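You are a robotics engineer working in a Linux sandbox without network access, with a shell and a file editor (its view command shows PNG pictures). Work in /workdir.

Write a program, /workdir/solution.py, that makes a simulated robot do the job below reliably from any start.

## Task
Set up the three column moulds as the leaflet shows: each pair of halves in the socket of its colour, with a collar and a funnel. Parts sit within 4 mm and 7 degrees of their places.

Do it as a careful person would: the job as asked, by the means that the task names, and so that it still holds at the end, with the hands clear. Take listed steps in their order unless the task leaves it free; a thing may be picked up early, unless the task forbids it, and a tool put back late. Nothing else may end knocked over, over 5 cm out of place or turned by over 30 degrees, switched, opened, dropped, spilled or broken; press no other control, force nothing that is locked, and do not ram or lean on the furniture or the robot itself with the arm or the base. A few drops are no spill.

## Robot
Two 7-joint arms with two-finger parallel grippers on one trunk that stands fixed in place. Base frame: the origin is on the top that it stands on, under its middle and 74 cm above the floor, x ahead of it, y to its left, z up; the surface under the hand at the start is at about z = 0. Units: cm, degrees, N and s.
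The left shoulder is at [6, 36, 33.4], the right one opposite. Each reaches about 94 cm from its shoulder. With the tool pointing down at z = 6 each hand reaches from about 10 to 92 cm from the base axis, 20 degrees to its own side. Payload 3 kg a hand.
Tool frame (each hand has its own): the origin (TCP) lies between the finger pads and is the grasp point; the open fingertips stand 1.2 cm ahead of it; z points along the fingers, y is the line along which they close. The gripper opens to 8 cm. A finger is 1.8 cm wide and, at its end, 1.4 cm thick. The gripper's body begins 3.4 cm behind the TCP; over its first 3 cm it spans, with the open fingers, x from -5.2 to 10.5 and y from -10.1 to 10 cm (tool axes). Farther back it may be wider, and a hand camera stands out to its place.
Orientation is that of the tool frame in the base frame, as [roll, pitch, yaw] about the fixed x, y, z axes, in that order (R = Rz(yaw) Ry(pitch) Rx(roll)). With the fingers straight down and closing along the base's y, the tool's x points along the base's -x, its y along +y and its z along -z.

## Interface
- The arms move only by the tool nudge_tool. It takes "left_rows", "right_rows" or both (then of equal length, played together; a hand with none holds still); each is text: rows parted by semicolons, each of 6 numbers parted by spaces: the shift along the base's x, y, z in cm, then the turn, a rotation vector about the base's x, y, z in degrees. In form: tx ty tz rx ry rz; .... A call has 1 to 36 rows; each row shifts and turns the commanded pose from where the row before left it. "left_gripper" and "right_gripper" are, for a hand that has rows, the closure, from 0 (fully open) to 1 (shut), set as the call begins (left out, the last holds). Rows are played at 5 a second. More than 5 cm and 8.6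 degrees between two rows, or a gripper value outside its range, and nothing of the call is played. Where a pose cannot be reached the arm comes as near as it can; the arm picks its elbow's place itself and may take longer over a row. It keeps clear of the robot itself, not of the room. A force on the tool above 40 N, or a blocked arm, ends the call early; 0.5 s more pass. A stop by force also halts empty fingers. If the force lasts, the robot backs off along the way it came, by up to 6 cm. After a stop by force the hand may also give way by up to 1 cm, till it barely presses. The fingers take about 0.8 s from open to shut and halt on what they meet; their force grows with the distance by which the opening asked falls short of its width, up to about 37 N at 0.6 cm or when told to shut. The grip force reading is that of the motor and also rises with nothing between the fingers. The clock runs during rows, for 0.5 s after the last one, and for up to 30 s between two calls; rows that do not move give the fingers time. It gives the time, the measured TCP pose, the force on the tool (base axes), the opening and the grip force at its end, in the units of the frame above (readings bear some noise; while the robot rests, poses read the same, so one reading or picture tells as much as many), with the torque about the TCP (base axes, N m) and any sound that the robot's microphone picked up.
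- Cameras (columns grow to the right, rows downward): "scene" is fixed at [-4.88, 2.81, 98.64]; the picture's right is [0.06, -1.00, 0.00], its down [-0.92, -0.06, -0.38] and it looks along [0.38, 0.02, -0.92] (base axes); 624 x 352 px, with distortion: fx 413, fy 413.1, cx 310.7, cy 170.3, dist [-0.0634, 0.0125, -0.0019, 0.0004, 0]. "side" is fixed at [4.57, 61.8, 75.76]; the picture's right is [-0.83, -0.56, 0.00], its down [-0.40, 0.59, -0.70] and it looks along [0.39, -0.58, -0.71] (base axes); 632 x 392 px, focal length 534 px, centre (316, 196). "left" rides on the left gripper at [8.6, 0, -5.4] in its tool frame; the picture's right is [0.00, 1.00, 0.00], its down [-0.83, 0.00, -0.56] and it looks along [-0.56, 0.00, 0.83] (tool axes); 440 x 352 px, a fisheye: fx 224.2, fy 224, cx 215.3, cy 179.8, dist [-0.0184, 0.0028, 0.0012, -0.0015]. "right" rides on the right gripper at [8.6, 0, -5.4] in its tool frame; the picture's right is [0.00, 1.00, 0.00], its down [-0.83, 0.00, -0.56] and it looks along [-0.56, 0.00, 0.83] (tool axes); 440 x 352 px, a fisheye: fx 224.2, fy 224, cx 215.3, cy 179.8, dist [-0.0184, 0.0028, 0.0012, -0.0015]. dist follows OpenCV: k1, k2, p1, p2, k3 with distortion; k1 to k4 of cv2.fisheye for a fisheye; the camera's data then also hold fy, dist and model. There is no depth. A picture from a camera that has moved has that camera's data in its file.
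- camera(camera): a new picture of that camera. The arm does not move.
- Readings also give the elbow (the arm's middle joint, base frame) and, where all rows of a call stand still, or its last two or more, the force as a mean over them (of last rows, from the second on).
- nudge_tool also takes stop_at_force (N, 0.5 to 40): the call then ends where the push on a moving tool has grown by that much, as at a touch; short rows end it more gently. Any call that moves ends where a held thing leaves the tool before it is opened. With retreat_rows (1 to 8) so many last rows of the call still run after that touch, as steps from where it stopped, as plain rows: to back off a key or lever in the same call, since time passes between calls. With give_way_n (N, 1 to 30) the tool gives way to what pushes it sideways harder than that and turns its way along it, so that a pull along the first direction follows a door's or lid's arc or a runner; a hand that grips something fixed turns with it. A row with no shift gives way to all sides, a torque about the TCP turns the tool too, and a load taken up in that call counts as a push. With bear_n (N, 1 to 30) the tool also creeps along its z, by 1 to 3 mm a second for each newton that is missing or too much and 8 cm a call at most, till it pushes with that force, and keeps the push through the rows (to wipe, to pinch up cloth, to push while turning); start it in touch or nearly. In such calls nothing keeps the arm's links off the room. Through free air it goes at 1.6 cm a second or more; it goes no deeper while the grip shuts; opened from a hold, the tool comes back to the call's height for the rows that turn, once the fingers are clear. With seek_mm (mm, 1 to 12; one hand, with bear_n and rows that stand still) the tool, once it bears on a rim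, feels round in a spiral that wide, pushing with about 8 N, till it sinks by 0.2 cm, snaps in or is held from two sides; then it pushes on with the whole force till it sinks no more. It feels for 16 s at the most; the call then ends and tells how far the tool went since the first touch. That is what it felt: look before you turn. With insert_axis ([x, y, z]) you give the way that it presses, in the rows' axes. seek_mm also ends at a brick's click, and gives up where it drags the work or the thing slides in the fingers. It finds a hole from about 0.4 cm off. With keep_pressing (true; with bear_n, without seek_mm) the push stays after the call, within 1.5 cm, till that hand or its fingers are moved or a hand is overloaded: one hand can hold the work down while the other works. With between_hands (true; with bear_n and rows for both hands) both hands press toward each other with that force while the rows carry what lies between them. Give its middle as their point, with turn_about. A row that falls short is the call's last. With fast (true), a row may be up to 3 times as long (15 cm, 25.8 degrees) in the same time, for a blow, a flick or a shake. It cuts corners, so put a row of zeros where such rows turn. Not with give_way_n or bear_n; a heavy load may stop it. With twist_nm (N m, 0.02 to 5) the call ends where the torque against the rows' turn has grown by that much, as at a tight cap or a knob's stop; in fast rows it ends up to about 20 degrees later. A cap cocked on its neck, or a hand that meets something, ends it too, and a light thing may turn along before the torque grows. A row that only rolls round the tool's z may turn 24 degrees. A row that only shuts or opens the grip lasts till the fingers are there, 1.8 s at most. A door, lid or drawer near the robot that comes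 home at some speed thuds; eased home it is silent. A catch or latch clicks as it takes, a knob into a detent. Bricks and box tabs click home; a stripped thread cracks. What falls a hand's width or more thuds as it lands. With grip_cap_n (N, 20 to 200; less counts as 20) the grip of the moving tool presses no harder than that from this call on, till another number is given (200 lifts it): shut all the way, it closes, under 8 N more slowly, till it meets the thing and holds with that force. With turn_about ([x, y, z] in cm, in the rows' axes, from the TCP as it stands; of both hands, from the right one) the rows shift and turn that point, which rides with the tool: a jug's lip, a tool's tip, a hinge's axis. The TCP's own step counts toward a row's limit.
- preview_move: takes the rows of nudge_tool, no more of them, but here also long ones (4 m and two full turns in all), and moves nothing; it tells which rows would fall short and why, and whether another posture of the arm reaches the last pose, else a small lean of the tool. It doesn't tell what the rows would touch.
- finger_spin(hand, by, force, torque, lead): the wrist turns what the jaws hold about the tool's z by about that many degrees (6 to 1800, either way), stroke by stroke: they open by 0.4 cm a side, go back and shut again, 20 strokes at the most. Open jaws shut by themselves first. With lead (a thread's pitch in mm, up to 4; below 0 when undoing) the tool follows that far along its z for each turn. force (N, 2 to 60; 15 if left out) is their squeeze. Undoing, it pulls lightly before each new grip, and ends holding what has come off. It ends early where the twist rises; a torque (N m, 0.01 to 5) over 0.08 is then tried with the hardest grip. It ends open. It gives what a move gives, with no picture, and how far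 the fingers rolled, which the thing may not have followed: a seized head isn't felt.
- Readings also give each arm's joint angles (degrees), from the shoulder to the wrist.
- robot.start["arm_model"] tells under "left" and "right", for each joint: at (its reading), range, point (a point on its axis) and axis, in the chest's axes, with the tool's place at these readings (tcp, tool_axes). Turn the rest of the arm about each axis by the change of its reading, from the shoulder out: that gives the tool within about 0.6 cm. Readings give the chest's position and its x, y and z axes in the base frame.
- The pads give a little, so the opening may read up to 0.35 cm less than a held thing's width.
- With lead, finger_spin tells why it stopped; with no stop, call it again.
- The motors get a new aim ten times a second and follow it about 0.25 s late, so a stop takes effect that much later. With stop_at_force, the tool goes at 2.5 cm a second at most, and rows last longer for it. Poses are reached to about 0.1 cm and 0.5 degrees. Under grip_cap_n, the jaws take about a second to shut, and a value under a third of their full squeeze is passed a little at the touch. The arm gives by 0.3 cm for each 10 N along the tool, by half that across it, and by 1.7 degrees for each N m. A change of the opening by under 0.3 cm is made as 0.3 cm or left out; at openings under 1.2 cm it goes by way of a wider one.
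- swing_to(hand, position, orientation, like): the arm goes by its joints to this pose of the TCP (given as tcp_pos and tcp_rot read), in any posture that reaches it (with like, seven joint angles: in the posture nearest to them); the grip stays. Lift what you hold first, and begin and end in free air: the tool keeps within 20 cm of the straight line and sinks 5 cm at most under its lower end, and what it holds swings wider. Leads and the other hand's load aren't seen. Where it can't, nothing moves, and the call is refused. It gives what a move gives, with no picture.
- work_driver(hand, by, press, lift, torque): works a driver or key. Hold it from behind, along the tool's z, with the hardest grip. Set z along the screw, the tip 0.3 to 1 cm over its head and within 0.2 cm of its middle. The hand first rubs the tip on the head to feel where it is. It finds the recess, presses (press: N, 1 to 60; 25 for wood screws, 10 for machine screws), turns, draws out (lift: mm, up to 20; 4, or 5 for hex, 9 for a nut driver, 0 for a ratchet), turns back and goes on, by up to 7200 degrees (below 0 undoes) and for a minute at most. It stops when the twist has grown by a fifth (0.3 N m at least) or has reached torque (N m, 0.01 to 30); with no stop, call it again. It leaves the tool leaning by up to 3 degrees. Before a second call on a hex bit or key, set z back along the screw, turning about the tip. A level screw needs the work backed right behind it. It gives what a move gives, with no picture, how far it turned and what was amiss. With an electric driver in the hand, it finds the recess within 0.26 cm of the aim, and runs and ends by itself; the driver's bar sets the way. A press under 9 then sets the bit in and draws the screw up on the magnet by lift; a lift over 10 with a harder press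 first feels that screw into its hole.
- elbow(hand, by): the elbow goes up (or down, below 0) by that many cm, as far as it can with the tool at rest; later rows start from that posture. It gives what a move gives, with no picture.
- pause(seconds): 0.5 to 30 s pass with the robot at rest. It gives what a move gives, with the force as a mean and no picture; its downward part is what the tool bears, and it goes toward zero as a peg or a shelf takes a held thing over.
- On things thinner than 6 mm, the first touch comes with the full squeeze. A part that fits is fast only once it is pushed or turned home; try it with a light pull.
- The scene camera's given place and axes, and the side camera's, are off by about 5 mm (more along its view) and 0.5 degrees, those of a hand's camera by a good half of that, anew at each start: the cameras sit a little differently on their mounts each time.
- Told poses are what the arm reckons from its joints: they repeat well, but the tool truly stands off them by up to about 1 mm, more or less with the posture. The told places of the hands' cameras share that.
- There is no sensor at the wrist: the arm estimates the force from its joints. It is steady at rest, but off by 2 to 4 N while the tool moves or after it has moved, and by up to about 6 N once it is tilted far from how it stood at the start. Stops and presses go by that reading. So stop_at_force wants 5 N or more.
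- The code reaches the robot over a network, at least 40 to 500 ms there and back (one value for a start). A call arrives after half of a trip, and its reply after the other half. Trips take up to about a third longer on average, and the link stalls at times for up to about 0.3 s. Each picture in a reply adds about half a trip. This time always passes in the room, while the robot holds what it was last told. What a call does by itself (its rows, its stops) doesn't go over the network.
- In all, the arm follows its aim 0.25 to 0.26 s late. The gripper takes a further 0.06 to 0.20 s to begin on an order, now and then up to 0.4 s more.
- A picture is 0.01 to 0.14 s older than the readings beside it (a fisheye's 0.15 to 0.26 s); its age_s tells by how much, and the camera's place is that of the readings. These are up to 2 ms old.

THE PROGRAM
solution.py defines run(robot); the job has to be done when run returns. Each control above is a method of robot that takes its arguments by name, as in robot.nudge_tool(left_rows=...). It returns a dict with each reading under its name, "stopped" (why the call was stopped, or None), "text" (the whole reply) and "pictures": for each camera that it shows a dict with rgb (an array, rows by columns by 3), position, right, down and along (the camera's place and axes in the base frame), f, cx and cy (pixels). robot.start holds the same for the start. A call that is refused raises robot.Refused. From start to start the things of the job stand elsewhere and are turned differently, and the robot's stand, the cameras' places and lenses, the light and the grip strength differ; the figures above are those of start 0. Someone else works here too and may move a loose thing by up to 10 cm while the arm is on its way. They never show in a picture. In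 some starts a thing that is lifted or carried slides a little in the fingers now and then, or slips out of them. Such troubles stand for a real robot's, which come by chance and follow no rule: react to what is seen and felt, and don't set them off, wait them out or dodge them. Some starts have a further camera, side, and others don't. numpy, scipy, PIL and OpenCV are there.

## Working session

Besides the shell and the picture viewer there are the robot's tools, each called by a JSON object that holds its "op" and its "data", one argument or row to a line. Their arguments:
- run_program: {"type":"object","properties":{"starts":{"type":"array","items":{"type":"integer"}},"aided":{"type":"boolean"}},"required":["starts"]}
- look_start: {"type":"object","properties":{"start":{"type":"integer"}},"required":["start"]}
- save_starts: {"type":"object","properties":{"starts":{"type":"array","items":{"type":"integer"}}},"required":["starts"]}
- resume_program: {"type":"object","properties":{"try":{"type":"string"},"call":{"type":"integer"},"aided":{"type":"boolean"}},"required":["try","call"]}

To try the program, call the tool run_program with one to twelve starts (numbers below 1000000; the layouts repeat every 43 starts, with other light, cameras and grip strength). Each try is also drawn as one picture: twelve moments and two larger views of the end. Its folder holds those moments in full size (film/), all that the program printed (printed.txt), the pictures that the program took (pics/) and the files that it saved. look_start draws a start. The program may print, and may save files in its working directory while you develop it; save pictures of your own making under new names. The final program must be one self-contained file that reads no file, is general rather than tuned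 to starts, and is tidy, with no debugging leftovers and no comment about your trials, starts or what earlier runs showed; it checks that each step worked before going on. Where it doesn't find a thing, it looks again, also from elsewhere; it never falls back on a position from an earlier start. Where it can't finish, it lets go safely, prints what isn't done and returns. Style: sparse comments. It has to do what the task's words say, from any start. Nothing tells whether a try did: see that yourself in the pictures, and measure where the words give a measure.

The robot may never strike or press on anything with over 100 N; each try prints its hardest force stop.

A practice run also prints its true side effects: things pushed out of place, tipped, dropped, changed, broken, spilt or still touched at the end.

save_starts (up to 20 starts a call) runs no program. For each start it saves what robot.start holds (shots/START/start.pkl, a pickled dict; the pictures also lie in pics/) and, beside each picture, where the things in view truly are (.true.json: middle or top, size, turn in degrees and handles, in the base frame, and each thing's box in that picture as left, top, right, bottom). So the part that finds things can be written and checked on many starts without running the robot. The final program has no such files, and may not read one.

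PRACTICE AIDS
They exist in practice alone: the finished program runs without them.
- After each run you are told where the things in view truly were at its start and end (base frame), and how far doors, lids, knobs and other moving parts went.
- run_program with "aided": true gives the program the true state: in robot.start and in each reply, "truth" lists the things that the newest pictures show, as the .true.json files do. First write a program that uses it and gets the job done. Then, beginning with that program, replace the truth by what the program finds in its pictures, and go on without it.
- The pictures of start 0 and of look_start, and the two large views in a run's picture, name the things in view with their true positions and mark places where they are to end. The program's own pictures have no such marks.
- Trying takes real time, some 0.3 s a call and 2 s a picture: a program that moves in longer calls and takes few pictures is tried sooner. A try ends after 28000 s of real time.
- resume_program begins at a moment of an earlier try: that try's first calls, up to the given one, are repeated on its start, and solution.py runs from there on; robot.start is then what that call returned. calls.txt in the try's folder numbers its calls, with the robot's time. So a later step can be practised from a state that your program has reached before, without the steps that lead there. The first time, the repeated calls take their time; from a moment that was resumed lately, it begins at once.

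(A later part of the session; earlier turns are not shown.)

```bash
cd /workdir && ls && wc -l src/*.py && cat src/a_head.py src/b_arm.py src/c_things.py
```

```text
__pycache__
dev
pics
runs
shots
solution.py
src
start0
tmp
  134 src/a_head.py
  214 src/b_arm.py
  105 src/c_things.py
   76 src/e_body.py
  113 src/f_shapes.py
  130 src/g_view.py
   91 src/h_fit.py
  231 src/i_search.py
  167 src/j_world.py
  167 src/k_plan.py
  382 src/l_job.py
 1810 total
"""Sets up three column moulds: the pairs of halves in their sockets, then the collars, then the funnels.

Lengths are in cm, angles in degrees, poses are 4 x 4 matrices in the base frame.
"""
import heapq
import itertools
from collections import Counter, namedtuple

import cv2
import numpy as np
from scipy.ndimage import uniform_filter
from scipy.spatial.transform import Rotation

HANDS = ("left", "right")
COLOURS = ("green", "yellow", "purple")


class Setback(Exception):
    """A step did not work out; it is worth looking again and retrying."""


# ---------------------------------------------------------------- geometry

def pose(shift=(0, 0, 0), turn=(0, 0, 0)):
    shift, turn = np.broadcast_arrays(np.asarray(shift, float), np.asarray(turn, float))
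    T = np.zeros(shift.shape[:-1] + (4, 4))
    R = Rotation.from_rotvec(np.radians(turn).reshape(-1, 3)).as_matrix()
    T[..., :3, :3], T[..., :3, 3], T[..., 3, 3] = R.reshape(shift.shape + (3,)), shift, 1
    return T


def spin(axis, angle):
    return pose(turn=np.multiply.outer(angle, np.eye(3)["xyz".index(axis)]))


def raised(T, height):
    return pose((0, 0, height)) @ T


def apply(T, points):
    return points @ np.swapaxes(T[..., :3, :3], -1, -2) + T[..., None, :3, 3]


def unit(v):
    return v / (np.linalg.norm(v, axis=-1, keepdims=True) + 1e-12)


def difference(A, B):
    """The shift and the turn (base axes) that take A to B."""
    R = B[..., :3, :3] @ np.swapaxes(A[..., :3, :3], -1, -2)
    turn = Rotation.from_matrix(R.reshape(-1, 3, 3)).as_rotvec(degrees=True).reshape(R.shape[:-1])
    return B[..., :3, 3] - A[..., :3, 3], turn


def apart(A, B):
    shift, turn = difference(A, B)
    return np.linalg.norm(shift, axis=-1), np.linalg.norm(turn, axis=-1)


def displaced(T, shift, turn=(0, 0, 0)):
    """T shifted, and turned about its own origin, in base axes."""
    out = pose(turn=turn) @ T
    out[..., :3, 3] = T[..., :3, 3]
    return pose(shift) @ out


def line(A, B, step=3.0):
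    shift, turn = difference(A, B)
    count = int(max(np.linalg.norm(shift), np.linalg.norm(turn) / 3) / step) + 1
    t = np.arange(1, count + 1)[:, None] / count
    return list(displaced(A, t * shift, t * turn))


def lean_of(T):
    """Angle between the z axis of T and the vertical."""
    return np.degrees(np.arccos(np.clip(abs(T[..., 2, 2]), 0, 1)))


def levelled(T):
    up = T[:3, 2] * np.sign(T[2, 2])
    return displaced(T, (0, 0, 0), unit(np.cross(up, (0, 0, 1))) * lean_of(T))


def grid(*axes):
    return np.array(list(itertools.product(*(np.atleast_1d(axis) for axis in axes))), float)


def box(x, y, z, frame=np.eye(4)):
    """A box from its ranges, as (pose, half sizes)."""
    ranges = np.array([r if isinstance(r, tuple) else (-r, r) for r in (x, y, z)], float)
    return frame @ pose(ranges.mean(1)), np.ptp(ranges, axis=1) / 2


def placed(T, boxes):
    return [(T @ frame, half) for frame, half in boxes]


def stacked(boxes):
    return np.array([b[0] for b in boxes]), np.array([b[1] for b in boxes])


def box_gap(first, second):
    """Least separation between two sets of boxes; below zero where they overlap."""
    if not first or not second:
        return np.inf
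    (A, a), (B, b) = stacked(first), stacked(second)
    local = np.abs(np.einsum("jkl,ijk->ijl", B[:, :3, :3], A[:, None, :3, 3] - B[:, :3, 3]))
    rough = (local - b).max(2) - np.linalg.norm(a, axis=1)[:, None]
    i, j = np.nonzero(rough < 4)
    if not len(i):
        return rough.min()
    Ra, Rb = np.swapaxes(A[i, :3, :3], 1, 2), np.swapaxes(B[j, :3, :3], 1, 2)
    axes = np.concatenate([Ra, Rb, unit(np.cross(Ra[:, :, None], Rb[:, None]).reshape(-1, 9, 3))], 1)
    span = np.abs(np.einsum("nak,nk->na", axes, A[i, :3, 3] - B[j, :3, 3]))
    for R, half in ((Ra, a[i]), (Rb, b[j])):
        span -= (np.abs(axes @ np.swapaxes(R, 1, 2)) * half[:, None]).sum(2)
    span[np.linalg.norm(axes, axis=2) < 0.9] = -np.inf
    return span.max(1).min()


def point_gap(points, boxes):
    """Distance from each point to the nearest of the boxes."""
    out = np.full(points.shape[:-1], np.inf)
    for frame, half in boxes:
        d = np.abs((points - frame[:3, 3]) @ frame[:3, :3]) - half
        out = np.minimum(out, np.linalg.norm(np.maximum(d, 0), axis=-1))
    return out


def height_range(boxes):
    frames, half = stacked(boxes)
    reach = (np.abs(frames[:, 2, :3]) * half).sum(1)
    return (frames[:, 2, 3] - reach).min(), (frames[:, 2, 3] + reach).max()


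# ---------------------------------------------------------------- the arms

DOWN = spin("y", 180)
JOINT_LOW = np.array([-164, -99, -164, 6, -164, -33, -209.0])
JOINT_HIGH = np.array([164, 99, 164, 174, 164, 179, 119.0])
JOINT_SIGN = np.array([1, 1, 1, -1, 1, -1, 1.0])
JOINT_ZERO = np.array([0, 0, 0, 0, 0, 180, 0.0])
JOINT_WEIGHT = np.array([1, 1, 0.8, 0.8, 0.5, 0.5, 0.3])
LINKS = ((0, 33.4, 0), (0, 0, -90), (0, 31.6, 90), (8.25, 0, 90), (-8.25, 38.4, -90), (0, 0, 90), (8.8, 20.7, 90))
# The left arm is the mirror image of the right one.
ROOT = {"right": pose((6, -36, 0)), "left": pose((6, 36, 0)) @ np.diag([1, -1, 1, 1.0])}
FLANGE = {"right": np.diag([-1, -1, 1, 1.0]), "left": np.diag([-1, 1, 1, 1.0])}
PARK = np.array([0, -45, -62, 128, -38, 60, 0.0])
MAST = [box((-10, 5.2), 5.2, (0, 8)), box((-10, 7.3), 3.2, (8, 13)), box((-12, 2), 3.2, (13, 110))]
FEET = [box((-10, 13.5), (y - 8, y + 8), (0, 30)) for y in (-36, 36)] + [box((-10, 9.5), 7, (0, 30))]

# Capsules round the links: (link, one end, other end, radius).
CAPSULES = (
    (0, (0, 0, -30), (0, 0, -22), 7), (0, (0, 0, -18), (0, -2, -8), 5.7), (0, (0, -7.5, 0), (0, 7.5, 0), 5.8),
    (0, (0, -3, -9), (0, -6, -3), 5.7), (1, (0, -3, 6), (0, -9, 3), 5.7), (1, (0, -10, 2), (0, -21, 0), 5.7),
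    (2, (0, 0, -9), (5, 4, -3), 5.7), (2, (8.25, -6, 0), (8.25, 6, 0), 5.8), (3, (-4, 4, 4), (-8.25, 10, 0), 5.7),
    (4, (0, 0, -27), (0, 1, -20), 5.7), (4, (0, 6, -18), (0, 9.5, -5), 3.6), (4, (0, 0, 0), (0, 8, 0), 5.2),
    (5, (4, 0, 0), (8.8, -2, 0), 4.7), (5, (8.8, 1, 0), (8.8, 4.5, 0), 4.7), (6, (0, 0, -15), (0, 0, -12), 4.5),
    (6, (0, -7.2, -6.4), (0, 7.2, -6.4), 3.4), (6, (0, -7.2, -9.5), (0, 7.2, -9.5), 3.4),
    (6, (5, 0, -9), (9.3, 0, -6.4), 2.9), (6, (0, -3.5, -0.6), (0, 3.5, -0.6), 1.9))
BALL_LINK, BALL_AT, BALL_RADIUS = map(np.array, zip(*[
    (index, np.r_[p, 1], radius) for index, a, b, radius in CAPSULES
    for p in np.linspace(a, b, int(1.3 * np.linalg.norm(np.subtract(a, b)) / radius) + 2)]))
FOREARM = (BALL_LINK == 4) & (BALL_AT[:, 2] < -15)
MAY_MEET = (np.outer(BALL_LINK == 0, BALL_LINK >= 4) | np.outer(BALL_LINK <= 2, BALL_LINK >= 5)
            | np.outer(FOREARM, BALL_LINK == 6))
LIMB = (BALL_LINK > 0) & (BALL_LINK < 6)
HAND_BODY = [box(3.2, 10.2, (-13, -3.4)), box((3, 8), 1.5, (-12, -6.6)),
             box(2.2, 2.3, (-2.6, 0), pose((8.6, 0, -5.4), (0, -34, 0)))]


def finger_boxes(opening):
    sides = spin("z", np.array([0, 180]))
    return [box(width, (opening / 2, opening / 2 + thick), z, side) for side in sides
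            for width, thick, z in ((0.9, 1.4, (-0.6, 1.2)), (1.05, 2.1, (-2, -0.6)), (1.05, 2.7, (-3.4, -2)))]


def link(index, angle):
    a, d, twist = LINKS[index]
    ct, st, c, s = np.cos(np.radians(twist)), np.sin(np.radians(twist)), np.cos(angle), np.sin(angle)
    T = np.zeros(np.shape(angle) + (4, 4))
    T[..., 0, 0], T[..., 0, 1], T[..., 0, 3] = c, -s, a
    T[..., 1, 0], T[..., 1, 1], T[..., 1, 2], T[..., 1, 3] = s * ct, c * ct, -st, -d * st
    T[..., 2, 0], T[..., 2, 1], T[..., 2, 2], T[..., 2, 3] = s * st, c * st, ct, d * ct
    T[..., 3, 3] = 1
    return T


def link_frames(hand, q):
    """The frames of the seven links; the last is the tool's."""
    angles = np.radians(q * JOINT_SIGN + JOINT_ZERO)
    frames = list(itertools.accumulate((link(i, angles[..., i]) for i in range(7)), np.matmul, initial=ROOT[hand]))
    return np.stack(frames[1:7] + [frames[7] @ FLANGE[hand]], -3)


def tool_at(hand, q):
    return link_frames(hand, q)[..., 6, :, :]


def balls(hand, q):
    return np.einsum("...nij,nj->...ni", link_frames(hand, q)[..., BALL_LINK, :3, :], BALL_AT)


def ball_gaps(A, B):
    square = (A * A).sum(-1)[..., None] + (B * B).sum(-1)[..., None, :] - 2 * A @ np.swapaxes(B, -1, -2)
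    return np.sqrt(np.abs(square)) - BALL_RADIUS[:, None] - BALL_RADIUS


def joint_margin(q):
    stretched = q[..., 3] - 32
    return np.minimum(np.minimum(q - JOINT_LOW, JOINT_HIGH - q).min(-1), stretched)


def postures(hand, T):
    """Postures that put the tool at T, solved in closed form for a range of angles of the last joint."""
    q7 = np.arange(JOINT_LOW[6] + 2, JOINT_HIGH[6], 2.0)
    wrist = np.linalg.inv(ROOT[hand]) @ T @ FLANGE[hand] @ np.linalg.inv(link(6, np.radians(q7)))
    shoulder = np.einsum("nji,nj->ni", wrist[:, :3, :3], (0, 0, LINKS[0][1]) - wrist[:, :3, 3])
    offset, upper, fore = LINKS[3][0], LINKS[2][1], LINKS[4][1]
    a, b = np.hypot(upper, offset), np.hypot(fore, offset)
    found = []
    with np.errstate(invalid="ignore"):
        t4 = (np.arccos((a * a + b * b - (shoulder ** 2).sum(1)) / (2 * a * b))
              - np.pi - np.arctan2(offset, upper) - np.arctan2(offset, fore))
        across, along = (np.einsum("nji,j->ni", link(3, t4)[:, :3, :3], (-offset, 0, -upper))[:, :2] + (offset, -fore)).T
        for branch in (1, -1):
            t6 = np.arctan2(*shoulder.T[:2]) + branch * np.arccos(along / np.hypot(*shoulder.T[:2]))
            s = np.einsum("nij,nj->ni", link(5, t6)[:, :3, :3], shoulder) * np.sign(across)[:, None]
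            t5 = np.arctan2(-s[:, 1], s[:, 0])
            R = wrist[:, :3, :3] @ np.swapaxes((link(3, t4) @ link(4, t5) @ link(5, t6))[:, :3, :3], 1, 2)
            for k in (1, -1):
                t = np.c_[np.arctan2(k * R[:, 1, 2], k * R[:, 0, 2]), k * np.arccos(R[:, 2, 2]),
                          np.arctan2(k * R[:, 2, 1], -k * R[:, 2, 0]), t4, t5, t6]
                found.append(np.c_[((np.degrees(t) - JOINT_ZERO[:6]) * JOINT_SIGN[:6] + 180) % 360 - 180, q7])
        q = np.vstack(found)
        return q[joint_margin(q) > 0]


def follow(hand, q, T):
    """Brings the postures q to the nearby pose T with the least joint motion."""
    mirror = np.linalg.det(ROOT[hand])
    for _ in range(3):
        frames = link_frames(hand, q)
        axes = frames[:, :, :3, 2] * JOINT_SIGN[:, None] * mirror
        arms = frames[:, 6:, :3, 3] - frames[:, :, :3, 3]
        Jt = np.concatenate([np.cross(axes, arms), 30 * axes], 2)
        shift, turn = difference(frames[:, 6], T)
        error = np.c_[shift, 30 * np.radians(turn)][..., None]
        q = q + np.degrees(Jt @ np.linalg.solve(np.swapaxes(Jt, 1, 2) @ Jt + 0.3 * np.eye(6), error))[..., 0]
    return q, apart(tool_at(hand, q), T)[0] < 0.1


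def travel(q0, q1):
    return np.linalg.norm((q1 - q0) * JOINT_WEIGHT, axis=-1)


class Space:
    """What one arm has to keep clear of: itself, the other arm, the tall things, and all that lies below floor."""

    def __init__(self, hand, other_joints, tall, floor):
        self.hand, self.tall, self.floor = hand, tall, floor
        self.other = balls(HANDS[hand == "left"], other_joints)

    def robot_gap(self, B):
        own = ball_gaps(B, B)[:, MAY_MEET].min(1)
        mast = (point_gap(B, MAST) - BALL_RADIUS).min(1) + 1
        return np.min([own, mast, ball_gaps(B, self.other).min((1, 2)) - 1.2], 0)

    def room_gap(self, points, radii):
        return (np.minimum(point_gap(points, self.tall), points[..., 2] - self.floor) - radii).min(1)

    def strain(self, q):
        """How awkward the postures are while the hand works low; infinite where they are ruled out."""
        B = balls(self.hand, q)
        margin, robot, room = joint_margin(q), self.robot_gap(B), self.room_gap(B[:, LIMB], BALL_RADIUS[LIMB])
        cost = (np.maximum(12 - margin, 0) ** 2 / 15 + np.maximum(6 - robot, 0) ** 2 / 2
                + np.maximum(6 - room, 0) ** 2 / 3 + (abs(q[:, 2]) + abs(q[:, 4])) / 90)
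        return np.where((margin > 1.5) & (robot > 1.2) & (room > 1), cost, np.inf)

    def entry(self, path, near):
        """(cost, posture at path[0]) for running along the path, coming from the posture near."""
        q = postures(self.hand, path[-1])
        if not len(q):
            return np.inf, None
        cost = self.strain(q)
        order = np.argsort(cost + travel(near, q) / 100)
        order = order[np.isfinite(cost[order])]
        order = np.r_[order[:10], order[10::max(len(order) // 20, 1)]]
        q, cost = q[order], cost[order]
        for T in [T for a, b in itertools.pairwise(path[::-1]) for T in line(a, b)]:
            if len(q):
                q, reached = follow(self.hand, q, T)
                cost = np.maximum(cost, np.where(reached, self.strain(q), np.inf))
                q, cost = q[np.isfinite(cost)], cost[np.isfinite(cost)]
        if not len(q):
            return np.inf, None
        cost = cost + travel(near, q) / 100
        return cost.min(), q[cost.argmin()]

    def gaps(self, q, load):
        B, T = balls(self.hand, q), tool_at(self.hand, q)
        robot, room = self.robot_gap(B), self.room_gap(B[:, BALL_LINK > 0], BALL_RADIUS[BALL_LINK > 0])
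        if len(load):
            points = apply(T, load)
            room = np.minimum(room, self.room_gap(points, 0))
            for body, radii in ((B[:, BALL_LINK < 5], BALL_RADIUS[BALL_LINK < 5]), (self.other[None], BALL_RADIUS)):
                spacing = np.linalg.norm(points[:, :, None] - body[:, None], axis=-1) - radii
                robot = np.minimum(robot, spacing.min((1, 2)))
            robot = np.minimum(robot, point_gap(points, MAST).min(1))
        return np.c_[robot, room, joint_margin(q), (T[:, 2, 2] < -0.3) * 9.0]

    def route(self, start, goal, load, rng):
        """Postures to pass, in straight joint moves, from start to goal; load: carried points in tool axes."""
        wanted = np.array([4, 2.5, 2, 1.0])
        ends = np.array([start, goal])
        end_gaps = np.minimum(self.gaps(ends, load) - 0.3, wanted)

        def allowed(q):
            eased = end_gaps[:, None] + (travel(ends[:, None], q)[..., None] - 4).clip(0) / 8
            return (self.gaps(q, load) >= np.minimum(eased.min(0), wanted)).all(1)

        def free(a, b):
            q = np.linspace(a, b, int(travel(a, b) / 2) + 2)
            return allowed(q[::5]).all() and allowed(q).all()

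        if free(start, goal):
            return [goal]
        lifted = []
        for q, away in itertools.product(ends, ((0, 0, 3), (2, 0, 2), (-1, 0, 3))):
            T = tool_at(self.hand, q)
            for step in range(1, 7):
                q = follow(self.hand, q[None], displaced(T, np.multiply(away, step)))[0][0]
                lifted.append(q)
        between = start + rng.random((600, 1)) * (goal - start)
        vias = np.vstack([lifted, between + rng.normal(size=(600, 7)) * rng.uniform(5, 45, (600, 1))])
        vias = vias[allowed(vias)]
        from_start, to_goal = [], []
        for via in vias[np.argsort(travel(start, vias) + travel(goal, vias))][:150]:
            out, back = free(start, via), free(via, goal)
            if out and back:
                return [via, goal]
            for a, b in [(via, b) for b in to_goal[-6:] if out] + [(a, via) for a in from_start[-6:] if back]:
                if free(a, b):
                    return [a, b, goal]
            from_start += [via] * bool(out)
            to_goal += [via] * bool(back)
        return None


# ---------------------------------------------------------------- the things

SOCKET_X = dict(zip(COLOURS, (-8.5, 0, 8.5)))
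SOCKET_FLOOR, STAND_TOP = 1.2, 3.4
SEAT_HEIGHT = {"half": SOCKET_FLOOR + 5.5, "collar": SOCKET_FLOOR + 10, "funnel": SOCKET_FLOOR + 12}
LEAFLET_FACE = pose((0, -9.65, 0), (-28, 0, 0))


def disc(radius, z):
    return [box(radius, 0.42 * radius, z, spin("z", a)) for a in (0, 45, 90, 135)]


# A part's origin is its middle, a fixture's lies on the table. A half's groove faces its -y.
SOLIDS = {
    "half": [box(2.2, 0.9, (-5.5, 3.7)), box(2, (-0.9, 0.7), (3.7, 5.5))],
    "collar": [box(2.55, (1.7, 2.15), 0.8, spin("z", a)) for a in (0, 180)]
              + [box((2.1, 2.55), 2.15, 0.8, spin("z", a)) for a in (0, 180)],
    "funnel": disc(2.35, (0.5, 2.25)) + disc(1.75, (-0.7, 0.5)) + [box(0.65, 0.65, (-2.25, -0.7))],
    "stand": [box(13, 5, (0, STAND_TOP))],
    "rack": [box(7.5, 8.5, (0, 2.8))],
    "tray": [box(7.5, 10, (0, 1.6))],
    "leaflet": [box(21, (0, 10), (0, 30), LEAFLET_FACE), box(90, (12, 40), (0, 150))],
}
EXTENT = {"half": (2.2, 0.9, 5.5), "collar": (2.55, 2.15, 0.8), "funnel": (2.35, 2.35, 2.25)}
TABLE = box(200, 200, (-10, 0))
CORNERS = np.array(list(itertools.product((-1, 1), repeat=3)))


class Thing:
    def __init__(self, kind, colour, T):
        self.kind, self.colour, self.T = kind, colour, T
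        self.seat, self.score = None, 0

    def __str__(self):
        return f"{self.colour} half" if self.kind == "half" else self.kind

    def solids(self):
        return placed(self.T, SOLIDS[self.kind])


def solids_of(things):
    return [solid for thing in things for solid in thing.solids()]


def seats(kind, colour, stand):
    """The poses in which a part of this kind is in place on the column of this colour."""
    middle = stand.T @ pose((SOCKET_X[colour], 0, SEAT_HEIGHT[kind]))
    if kind == "half":
        return list(middle @ spin("z", np.array([0, 180])) @ pose((0, 0.9, 0)))
    if kind == "collar":
        return [middle @ spin("z", a) @ spin("x", b) for a in (0, 180) for b in (0, 180)]
    return list(middle @ spin("z", np.arange(0, 360, 30)))


# ---------------------------------------------------------------- grasps

# tool: its pose in the part's frame; fits: whether the part can be seated from this grasp.
Grasp = namedtuple("Grasp", "cost tool width opening fits")
LEANS = (0, 10, -10, 20, -20, 30, -30, 40, -40, 50, -50)


def pinch(point, closing, lean):
    """Both tool poses that close along the level direction closing and lean about it."""
    return pose(point) @ spin("z", closing - 90) @ spin("y", lean) @ DOWN @ spin("z", np.array([0, 180]))


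def tip_depth(lean):
    return 1.2 * np.cos(np.radians(lean)) + 0.9 * abs(np.sin(np.radians(lean)))


def half_grasps():
    for lean in LEANS:
        for y in (0.2, 0.55, 0.9):
            for cost, z, width in ((0, 3.2, 4.4), (1.5, 3.85 + tip_depth(lean), 4.0)):
                for tool in pinch((0, y, z), 0, lean):
                    yield Grasp(cost + y * 2 + abs(lean) / 12, tool, width, width + 1, True)
    for lean in (45, 60, 90, -45, -60, -90):
        for y, z in itertools.product((0.5, 0.8, -0.5, -0.8), (2.6, 0)):
            for tool in pinch((0, y, z), 0, lean):
                yield Grasp(6, tool, 4.4, 5.4, z > 0)
    for lean, side, z in itertools.product((45, 60, 90), (1, -1), (2.5, 0)):
        for tool in pinch((1.7 * side, 0, z), 90, lean * side):
            yield Grasp(8, tool, 1.8, 3, False)


def collar_grasps():
    for lean, flip in itertools.product(LEANS, spin("x", np.array([0, 180]))):
        z = tip_depth(lean) - 0.6
        for closing, width in ((90, 4.3), (0, 5.1)):
            for cost, along, up in ((0, 0, 0), (1.5, 0, 0.5), (3, 1.1, 0), (3, -1.1, 0), (4, 1.1, 0.5), (4, -1.1, 0.5)):
                for tool in pinch((along * (closing == 90), along * (closing == 0), z + up), closing, lean):
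                    yield Grasp(cost + abs(lean) / 8, flip @ tool, width, width + 0.9, True)
        for closing, wall in ((0, 2.325), (90, 1.925), (180, 2.325), (270, 1.925)):
            for tool in spin("z", closing) @ pinch((wall, 0, z), 0, lean):
                yield Grasp(5 + abs(lean) / 8, flip @ tool, 0.45, 1.4, False)


def funnel_grasps():
    for closing, lean in itertools.product(range(0, 180, 30), LEANS + (60, -60, 90, -90, 120, -120, 150, -150)):
        for tool in pinch((0, 0, 1.7), closing, lean):
            yield Grasp(abs(lean) / 12, tool, 4.65, 5.7, abs(lean) <= 60)


GRASPS = {"half": list(half_grasps()), "collar": list(collar_grasps()), "funnel": list(funnel_grasps())}
```

```bash
cd /workdir && cat src/k_plan.py src/e_body.py
```

```text
# ---------------------------------------------------------------- planning

# seat: the column that the part goes to, or None where it is only set aside.
Goal = namedtuple("Goal", "cost T seat")
Pick = namedtuple("Pick", "hand part grasp")
# The ways in which a part can be set on the table, with their costs.
RESTS = {"half": [(0, pose((0, 0, 5.5))), (22, pose((0, 0, 0.9), (90, 0, 0))), (22, pose((0, 0, 0.9), (-90, 0, 0)))],
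         "collar": [(0, pose((0, 0, 0.8))), (0, pose((0, 0, 0.8), (180, 0, 0)))],
         "funnel": [(0, pose((0, 0, 2.25)))]
                   + [(cost, pose((0, 0, z), (lean, 0, 0)) @ spin("z", a))
                      for cost, z, lean in ((8, 1.85, 64), (14, 2.4, 88)) for a in range(0, 360, 30)]}


def tilt_cost(down):
    """For a tool whose z axis points down by this much."""
    lean = np.degrees(np.arccos(np.clip(down, -1, 1)))
    return np.where(lean < 56, (lean / 20) ** 2, np.inf)


def free_pinches(part):
    """Grasps, fit only for setting it aside, where the pads meet the part squarely as it lies."""
    shape = MESHES[part.kind, part.colour]
    points = apply(part.T, np.vstack([shape.skin, shape.edges.points]))
    for closing, lean in itertools.product(range(0, 180, 12), (0, 20, -20, 35, -35)):
        tools = pinch(part.T[:3, 3], closing, lean)
        across = spin("z", closing + 90)[:3, 0]
        lowest = max(points[:, 2].min(), 0) + tip_depth(lean) + 0.25
        places = [part.T[:3, 3] * (1, 1, 0) + across * a + (0, 0, z)
                  for a in np.arange(-2, 2.1, 0.5) for z in np.arange(lowest, points[:, 2].max() + 1, 0.6)[-5:]]
        x, y, z = np.moveaxis((points - np.array(places).reshape(-1, 1, 3)) @ tools[0, :3, :3], -1, 0)
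        pad, finger = (abs(x) < 0.65) & (abs(z - 0.2) < 0.75), (abs(x) < 0.95) & (z < 1.25)
        (high, low), (most, least) = ((np.where(on, y, -9).max(1), np.where(on, y, 9).min(1)) for on in (pad, finger))
        for i in np.flatnonzero((most - high < 0.1) & (low - least < 0.1) & (abs(high - low - 3.5) < 2)):
            width, middle = most[i] - least[i], places[i] + tools[0, :3, 1] * (most[i] + least[i]) / 2
            for tool in displaced(tools, middle - part.T[:3, 3]):
                yield Grasp(10 + abs(lean) / 12, np.linalg.solve(part.T, tool), width, width + 0.9, False)


def clear_of(part, T, tool):
    """The tool pose, drawn back square to its closing line till the fingertips are a little above a part at T."""
    height = max(mesh_heights(part, T)[1] - height_range(placed(tool, finger_boxes(5)[::3]))[0] + 1, 0.5)
    back = (0, 0, 1) - tool[:3, 1] * tool[2, 1]
    return displaced(tool, back * height / back[2])


def clearance_cost(part, T, grasp, solids):
    """How tight it is for the hand to come down to a part at T, and to shut and open there."""
    tool = T @ grasp.tool
    if point_gap(apply(T, MESHES[part.kind, part.colour].edges.points), placed(tool, HAND_BODY)).min() < 0.4:
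        return np.inf
    clear = clear_of(part, T, tool)
    way = [tool, *line(tool, clear, 1), *(raised(clear, height) for height in (2, 5, 9))]
    fingers, gaps = finger_boxes(grasp.opening) + finger_boxes(grasp.width - 0.3)[::3], []
    for boxes, least in ((fingers, 0.08), (HAND_BODY, 0.45)):
        gaps.append(box_gap([b for at in way for b in placed(at, boxes)], solids) - least)
        if gaps[-1] < 0:
            return np.inf
    return 5 * max(0.4 - gaps[0], 0) + 3 * max(1.2 - gaps[1], 0)


def way_down(world, pick, T):
    """The tool poses by which the hand comes down from free air to a part at T."""
    tool = T @ pick.grasp.tool
    clear = clear_of(pick.part, T, tool)
    return np.array([raised(clear, max(world.hover(tool, pick.part, T) - clear[2, 3], 0.5)), clear, tool])


def cheapest(candidates):
    """Yields (cost, item) from the cheapest on. A candidate is (cost, item, further costs worked out on demand)."""
    queue = [(cost, index, item, more) for index, (cost, item, more) in enumerate(candidates) if np.isfinite(cost)]
    heapq.heapify(queue)
    while queue:
        cost, index, item, more = heapq.heappop(queue)
        extra = next(more, None)
        if extra is None:
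            yield cost, item
        elif np.isfinite(extra):
            heapq.heappush(queue, (cost + extra, index, item, more))


class Planner:
    """Chooses the hand, the part, the grasp and the goal of one carry. shunned: (hand, tool pose) of failed tries."""

    def __init__(self, world, body, shunned):
        self.world, self.shunned, self.known = world, shunned, {}
        self.joints = {hand: body.joints(hand) for hand in HANDS}
        self.spaces = {hand: world.work_space(hand) for hand in HANDS}

    def remembered(self, function, *arguments):
        key = (function.__name__,) + tuple(np.round(a, 2).tobytes() if isinstance(a, np.ndarray) else id(a)
                                           for a in arguments)
            self.known[key] = function(*arguments)

    def room(self, part, grasp, T):
        return clearance_cost(part, T, grasp, self.world.solids(part))

    def reach(self, hand, way):
        failures = sum(h == hand and np.dot(apart(T, way[-1]), (1, 0.1)) < 2 for h, T in self.shunned)
        return self.spaces[hand].entry(way, self.joints[hand])[0] + 5 * failures - 1.5

    def costs_at(self, pick, T):
        hand, part, grasp = pick
        yield self.remembered(self.room, part, grasp, T)
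        yield self.remembered(self.reach, hand, way_down(self.world, pick, T))

    def costs_to(self, pick, goal):
        yield from self.costs_at(pick, goal.T)
        if not goal.seat:
            yield self.remembered(self.onward, pick.part, goal.T)

    def onward(self, part, T):
        """What it costs to take the part up again from T in a grasp that can set it upright."""
        if T[2, 2] < 0.2 and part.kind == "funnel":
            return 0
        picks = [Pick(hand, part, grasp) for hand in HANDS for grasp in GRASPS[part.kind] if grasp.fits]
        costs = [tilt_cost(-T[2] @ p.grasp.tool[:, 2]) + tilt_cost(abs(p.grasp.tool[2, 2])) for p in picks]
        found = cheapest((cost, pick, self.costs_at(pick, T)) for cost, pick in zip(costs, picks))
        return min(next(found, [np.inf])[0] / 2, 25)

    def goal_for(self, pick, goals):
        """(cost, goal) of the best of the goals for this grasp, or None."""
        goals = [goal for goal in goals if pick.grasp.fits or not goal.seat]
        poses = np.array([goal.T for goal in goals]).reshape(-1, 4, 4)
        costs = tilt_cost(-poses[:, 2] @ pick.grasp.tool[:, 2]) + apart(pick.part.T, poses)[1] / 180 if goals else ()
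        found = cheapest((goal.cost + cost, goal, self.costs_to(pick, goal)) for goal, cost in zip(goals, costs))
        return next(found, None)

    def pick_for(self, parts, goals):
        """The best way to take one of the parts so that it can go to one of the goals, or None."""
        if not goals:
            return None
        ups, costs = np.array([goal.T[2] for goal in goals]), np.array([goal.cost for goal in goals])
        picks, plans = [], []
        for part in parts:
            grasps = GRASPS[part.kind]
            for grasp in [g for g in grasps if g.fits] if goals[0].seat else grasps + list(free_pinches(part)):
                ahead = (costs + tilt_cost(-ups @ grasp.tool[:, 2])).min()
                cost = grasp.cost + tilt_cost(-part.T[2] @ grasp.tool[:, 2]) + ahead
                for pick in (Pick(hand, part, grasp) for hand in HANDS):
                    parked = travel(self.joints[pick.hand], PARK) < 10
                    picks.append((cost + 1.5 * parked, (pick, ahead), self.costs_at(pick, part.T)))
        for cost, (pick, ahead) in itertools.islice(cheapest(picks), 80):
            if len(plans) > 11 or any(total < cost + 0.5 for total, _ in plans):
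                break
            best = self.goal_for(pick, goals)
            plans += [(cost - ahead + best[0], pick)] if best else []
        return min(plans, key=lambda plan: plan[0])[1] if plans else None

    def seat_goals(self, kind, colour):
        taken = [part.T for part in self.world.seated(kind, colour)]
        return [Goal(0, T, colour) for T in seats(kind, colour, self.world.one("stand"))
                if all(apart(T, other)[0] > 0.9 for other in taken)]

    def rest_goals(self, part, T):
        """Places on the table for the part, in its own ways of resting or else turned as it lay at T."""
        others, goals = solids_of(t for t in self.world.things if t is not part), []
        as_it_lay = displaced(T, (*-T[:2, 3], -mesh_heights(part, T)[0]))
        rests = RESTS[part.kind] + [(26, as_it_lay)]
        for rank, spot in enumerate(self.world.free_spots(part.T[:3, 3])):
            for turned in pose(spot, np.outer(np.arange(0, 360, 30), (0, 0, 1))):
                for cost, T in rests:
                    if point_gap(apply(turned @ T, CORNERS * EXTENT[part.kind]), others).min() > 2:
                        goals.append(Goal(cost + rank / 2, turned @ T, None))
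        return goals

# ---------------------------------------------------------------- moving

class Body:
    """The robot's controls, in terms of poses and postures."""

    def __init__(self, robot):
        self.robot, self.state = robot, robot.start
        self.rng = np.random.default_rng(0)

    def tool(self, hand):
        T = pose(self.state[hand + "_tcp_pos"])
        T[:3, :3] = Rotation.from_euler("xyz", self.state[hand + "_tcp_rot"], degrees=True).as_matrix()
        return T

    def joints(self, hand):
        return np.array(self.state[hand + "_joint angles"], float)

    def opening(self, hand):
        return self.state[hand + "_finger_gap"]

    def rows(self, hand, targets, step):
        path = [self.tool(hand)]
        for target in targets:
            path += line(path[-1], target, step)
        return [" ".join(f"{v:.4f}" for v in np.r_[difference(a, b)]) for a, b in itertools.pairwise(path)]

    def play(self, hand, rows, **options):
        """Plays the rows; tells why they were cut short, or None."""
        for first in range(0, len(rows), 36):
            self.state = self.robot.nudge_tool(**{hand + "_rows": ";".join(rows[first:first + 36])}, **options)
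            if self.state["stopped"]:
                return self.state["stopped"]
        return None

    def arrived(self, hand, target, within=0.6):
        distance, angle = apart(self.tool(hand), target)
        return distance < within and angle < 3

    def move(self, hand, *targets, step=2.5):
        stopped = self.play(hand, self.rows(hand, targets, step))
        if stopped or not self.arrived(hand, targets[-1]):
            raise Setback(f"the {hand} hand did not get there: {stopped or 'it fell short'}")

    def feel(self, hand, *targets, step=0.15, force=6):
        """Moves slowly, till a touch; tells whether there was one."""
        return bool(self.play(hand, self.rows(hand, targets, step), stop_at_force=force))

    def grip(self, hand, opening):
        self.play(hand, ["0 0 0 0 0 0"] * 3, **{hand + "_gripper": float(np.clip(1 - opening / 8, 0, 1))})

    def picture(self, hand):
        self.state = self.robot.pause(seconds=0.5)
        return self.robot.camera(camera=hand)["pictures"][hand]

    def hop(self, hand, q):
        T = tool_at(hand, q)
        angles = Rotation.from_matrix(T[:3, :3]).as_euler("xyz", degrees=True)
        try:
            self.state = self.robot.swing_to(hand=hand, position=T[:3, 3].tolist(), orientation=angles.tolist(),
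                                             like=q.tolist())
        except self.robot.Refused:
            self.move(hand, *tool_at(hand, np.linspace(self.joints(hand), q, 9)[1:]))
        if self.state["stopped"]:
            raise Setback(f"the {hand} arm was stopped: {self.state['stopped']}")

    def swing(self, hand, goal, space, load=()):
        """Goes to the posture goal by short joint moves."""
        routes = (space.route(self.joints(hand), goal, load, self.rng) for _ in range(3))
        route = next((route for route in routes if route), None)
        if route is None:
            raise Setback(f"no clear way for the {hand} arm")
        for via in route:
            start = self.joints(hand)
            for q in np.linspace(start, via, int(np.abs((via - start) * JOINT_WEIGHT).max() / 45) + 2)[1:]:
                self.hop(hand, q)
```

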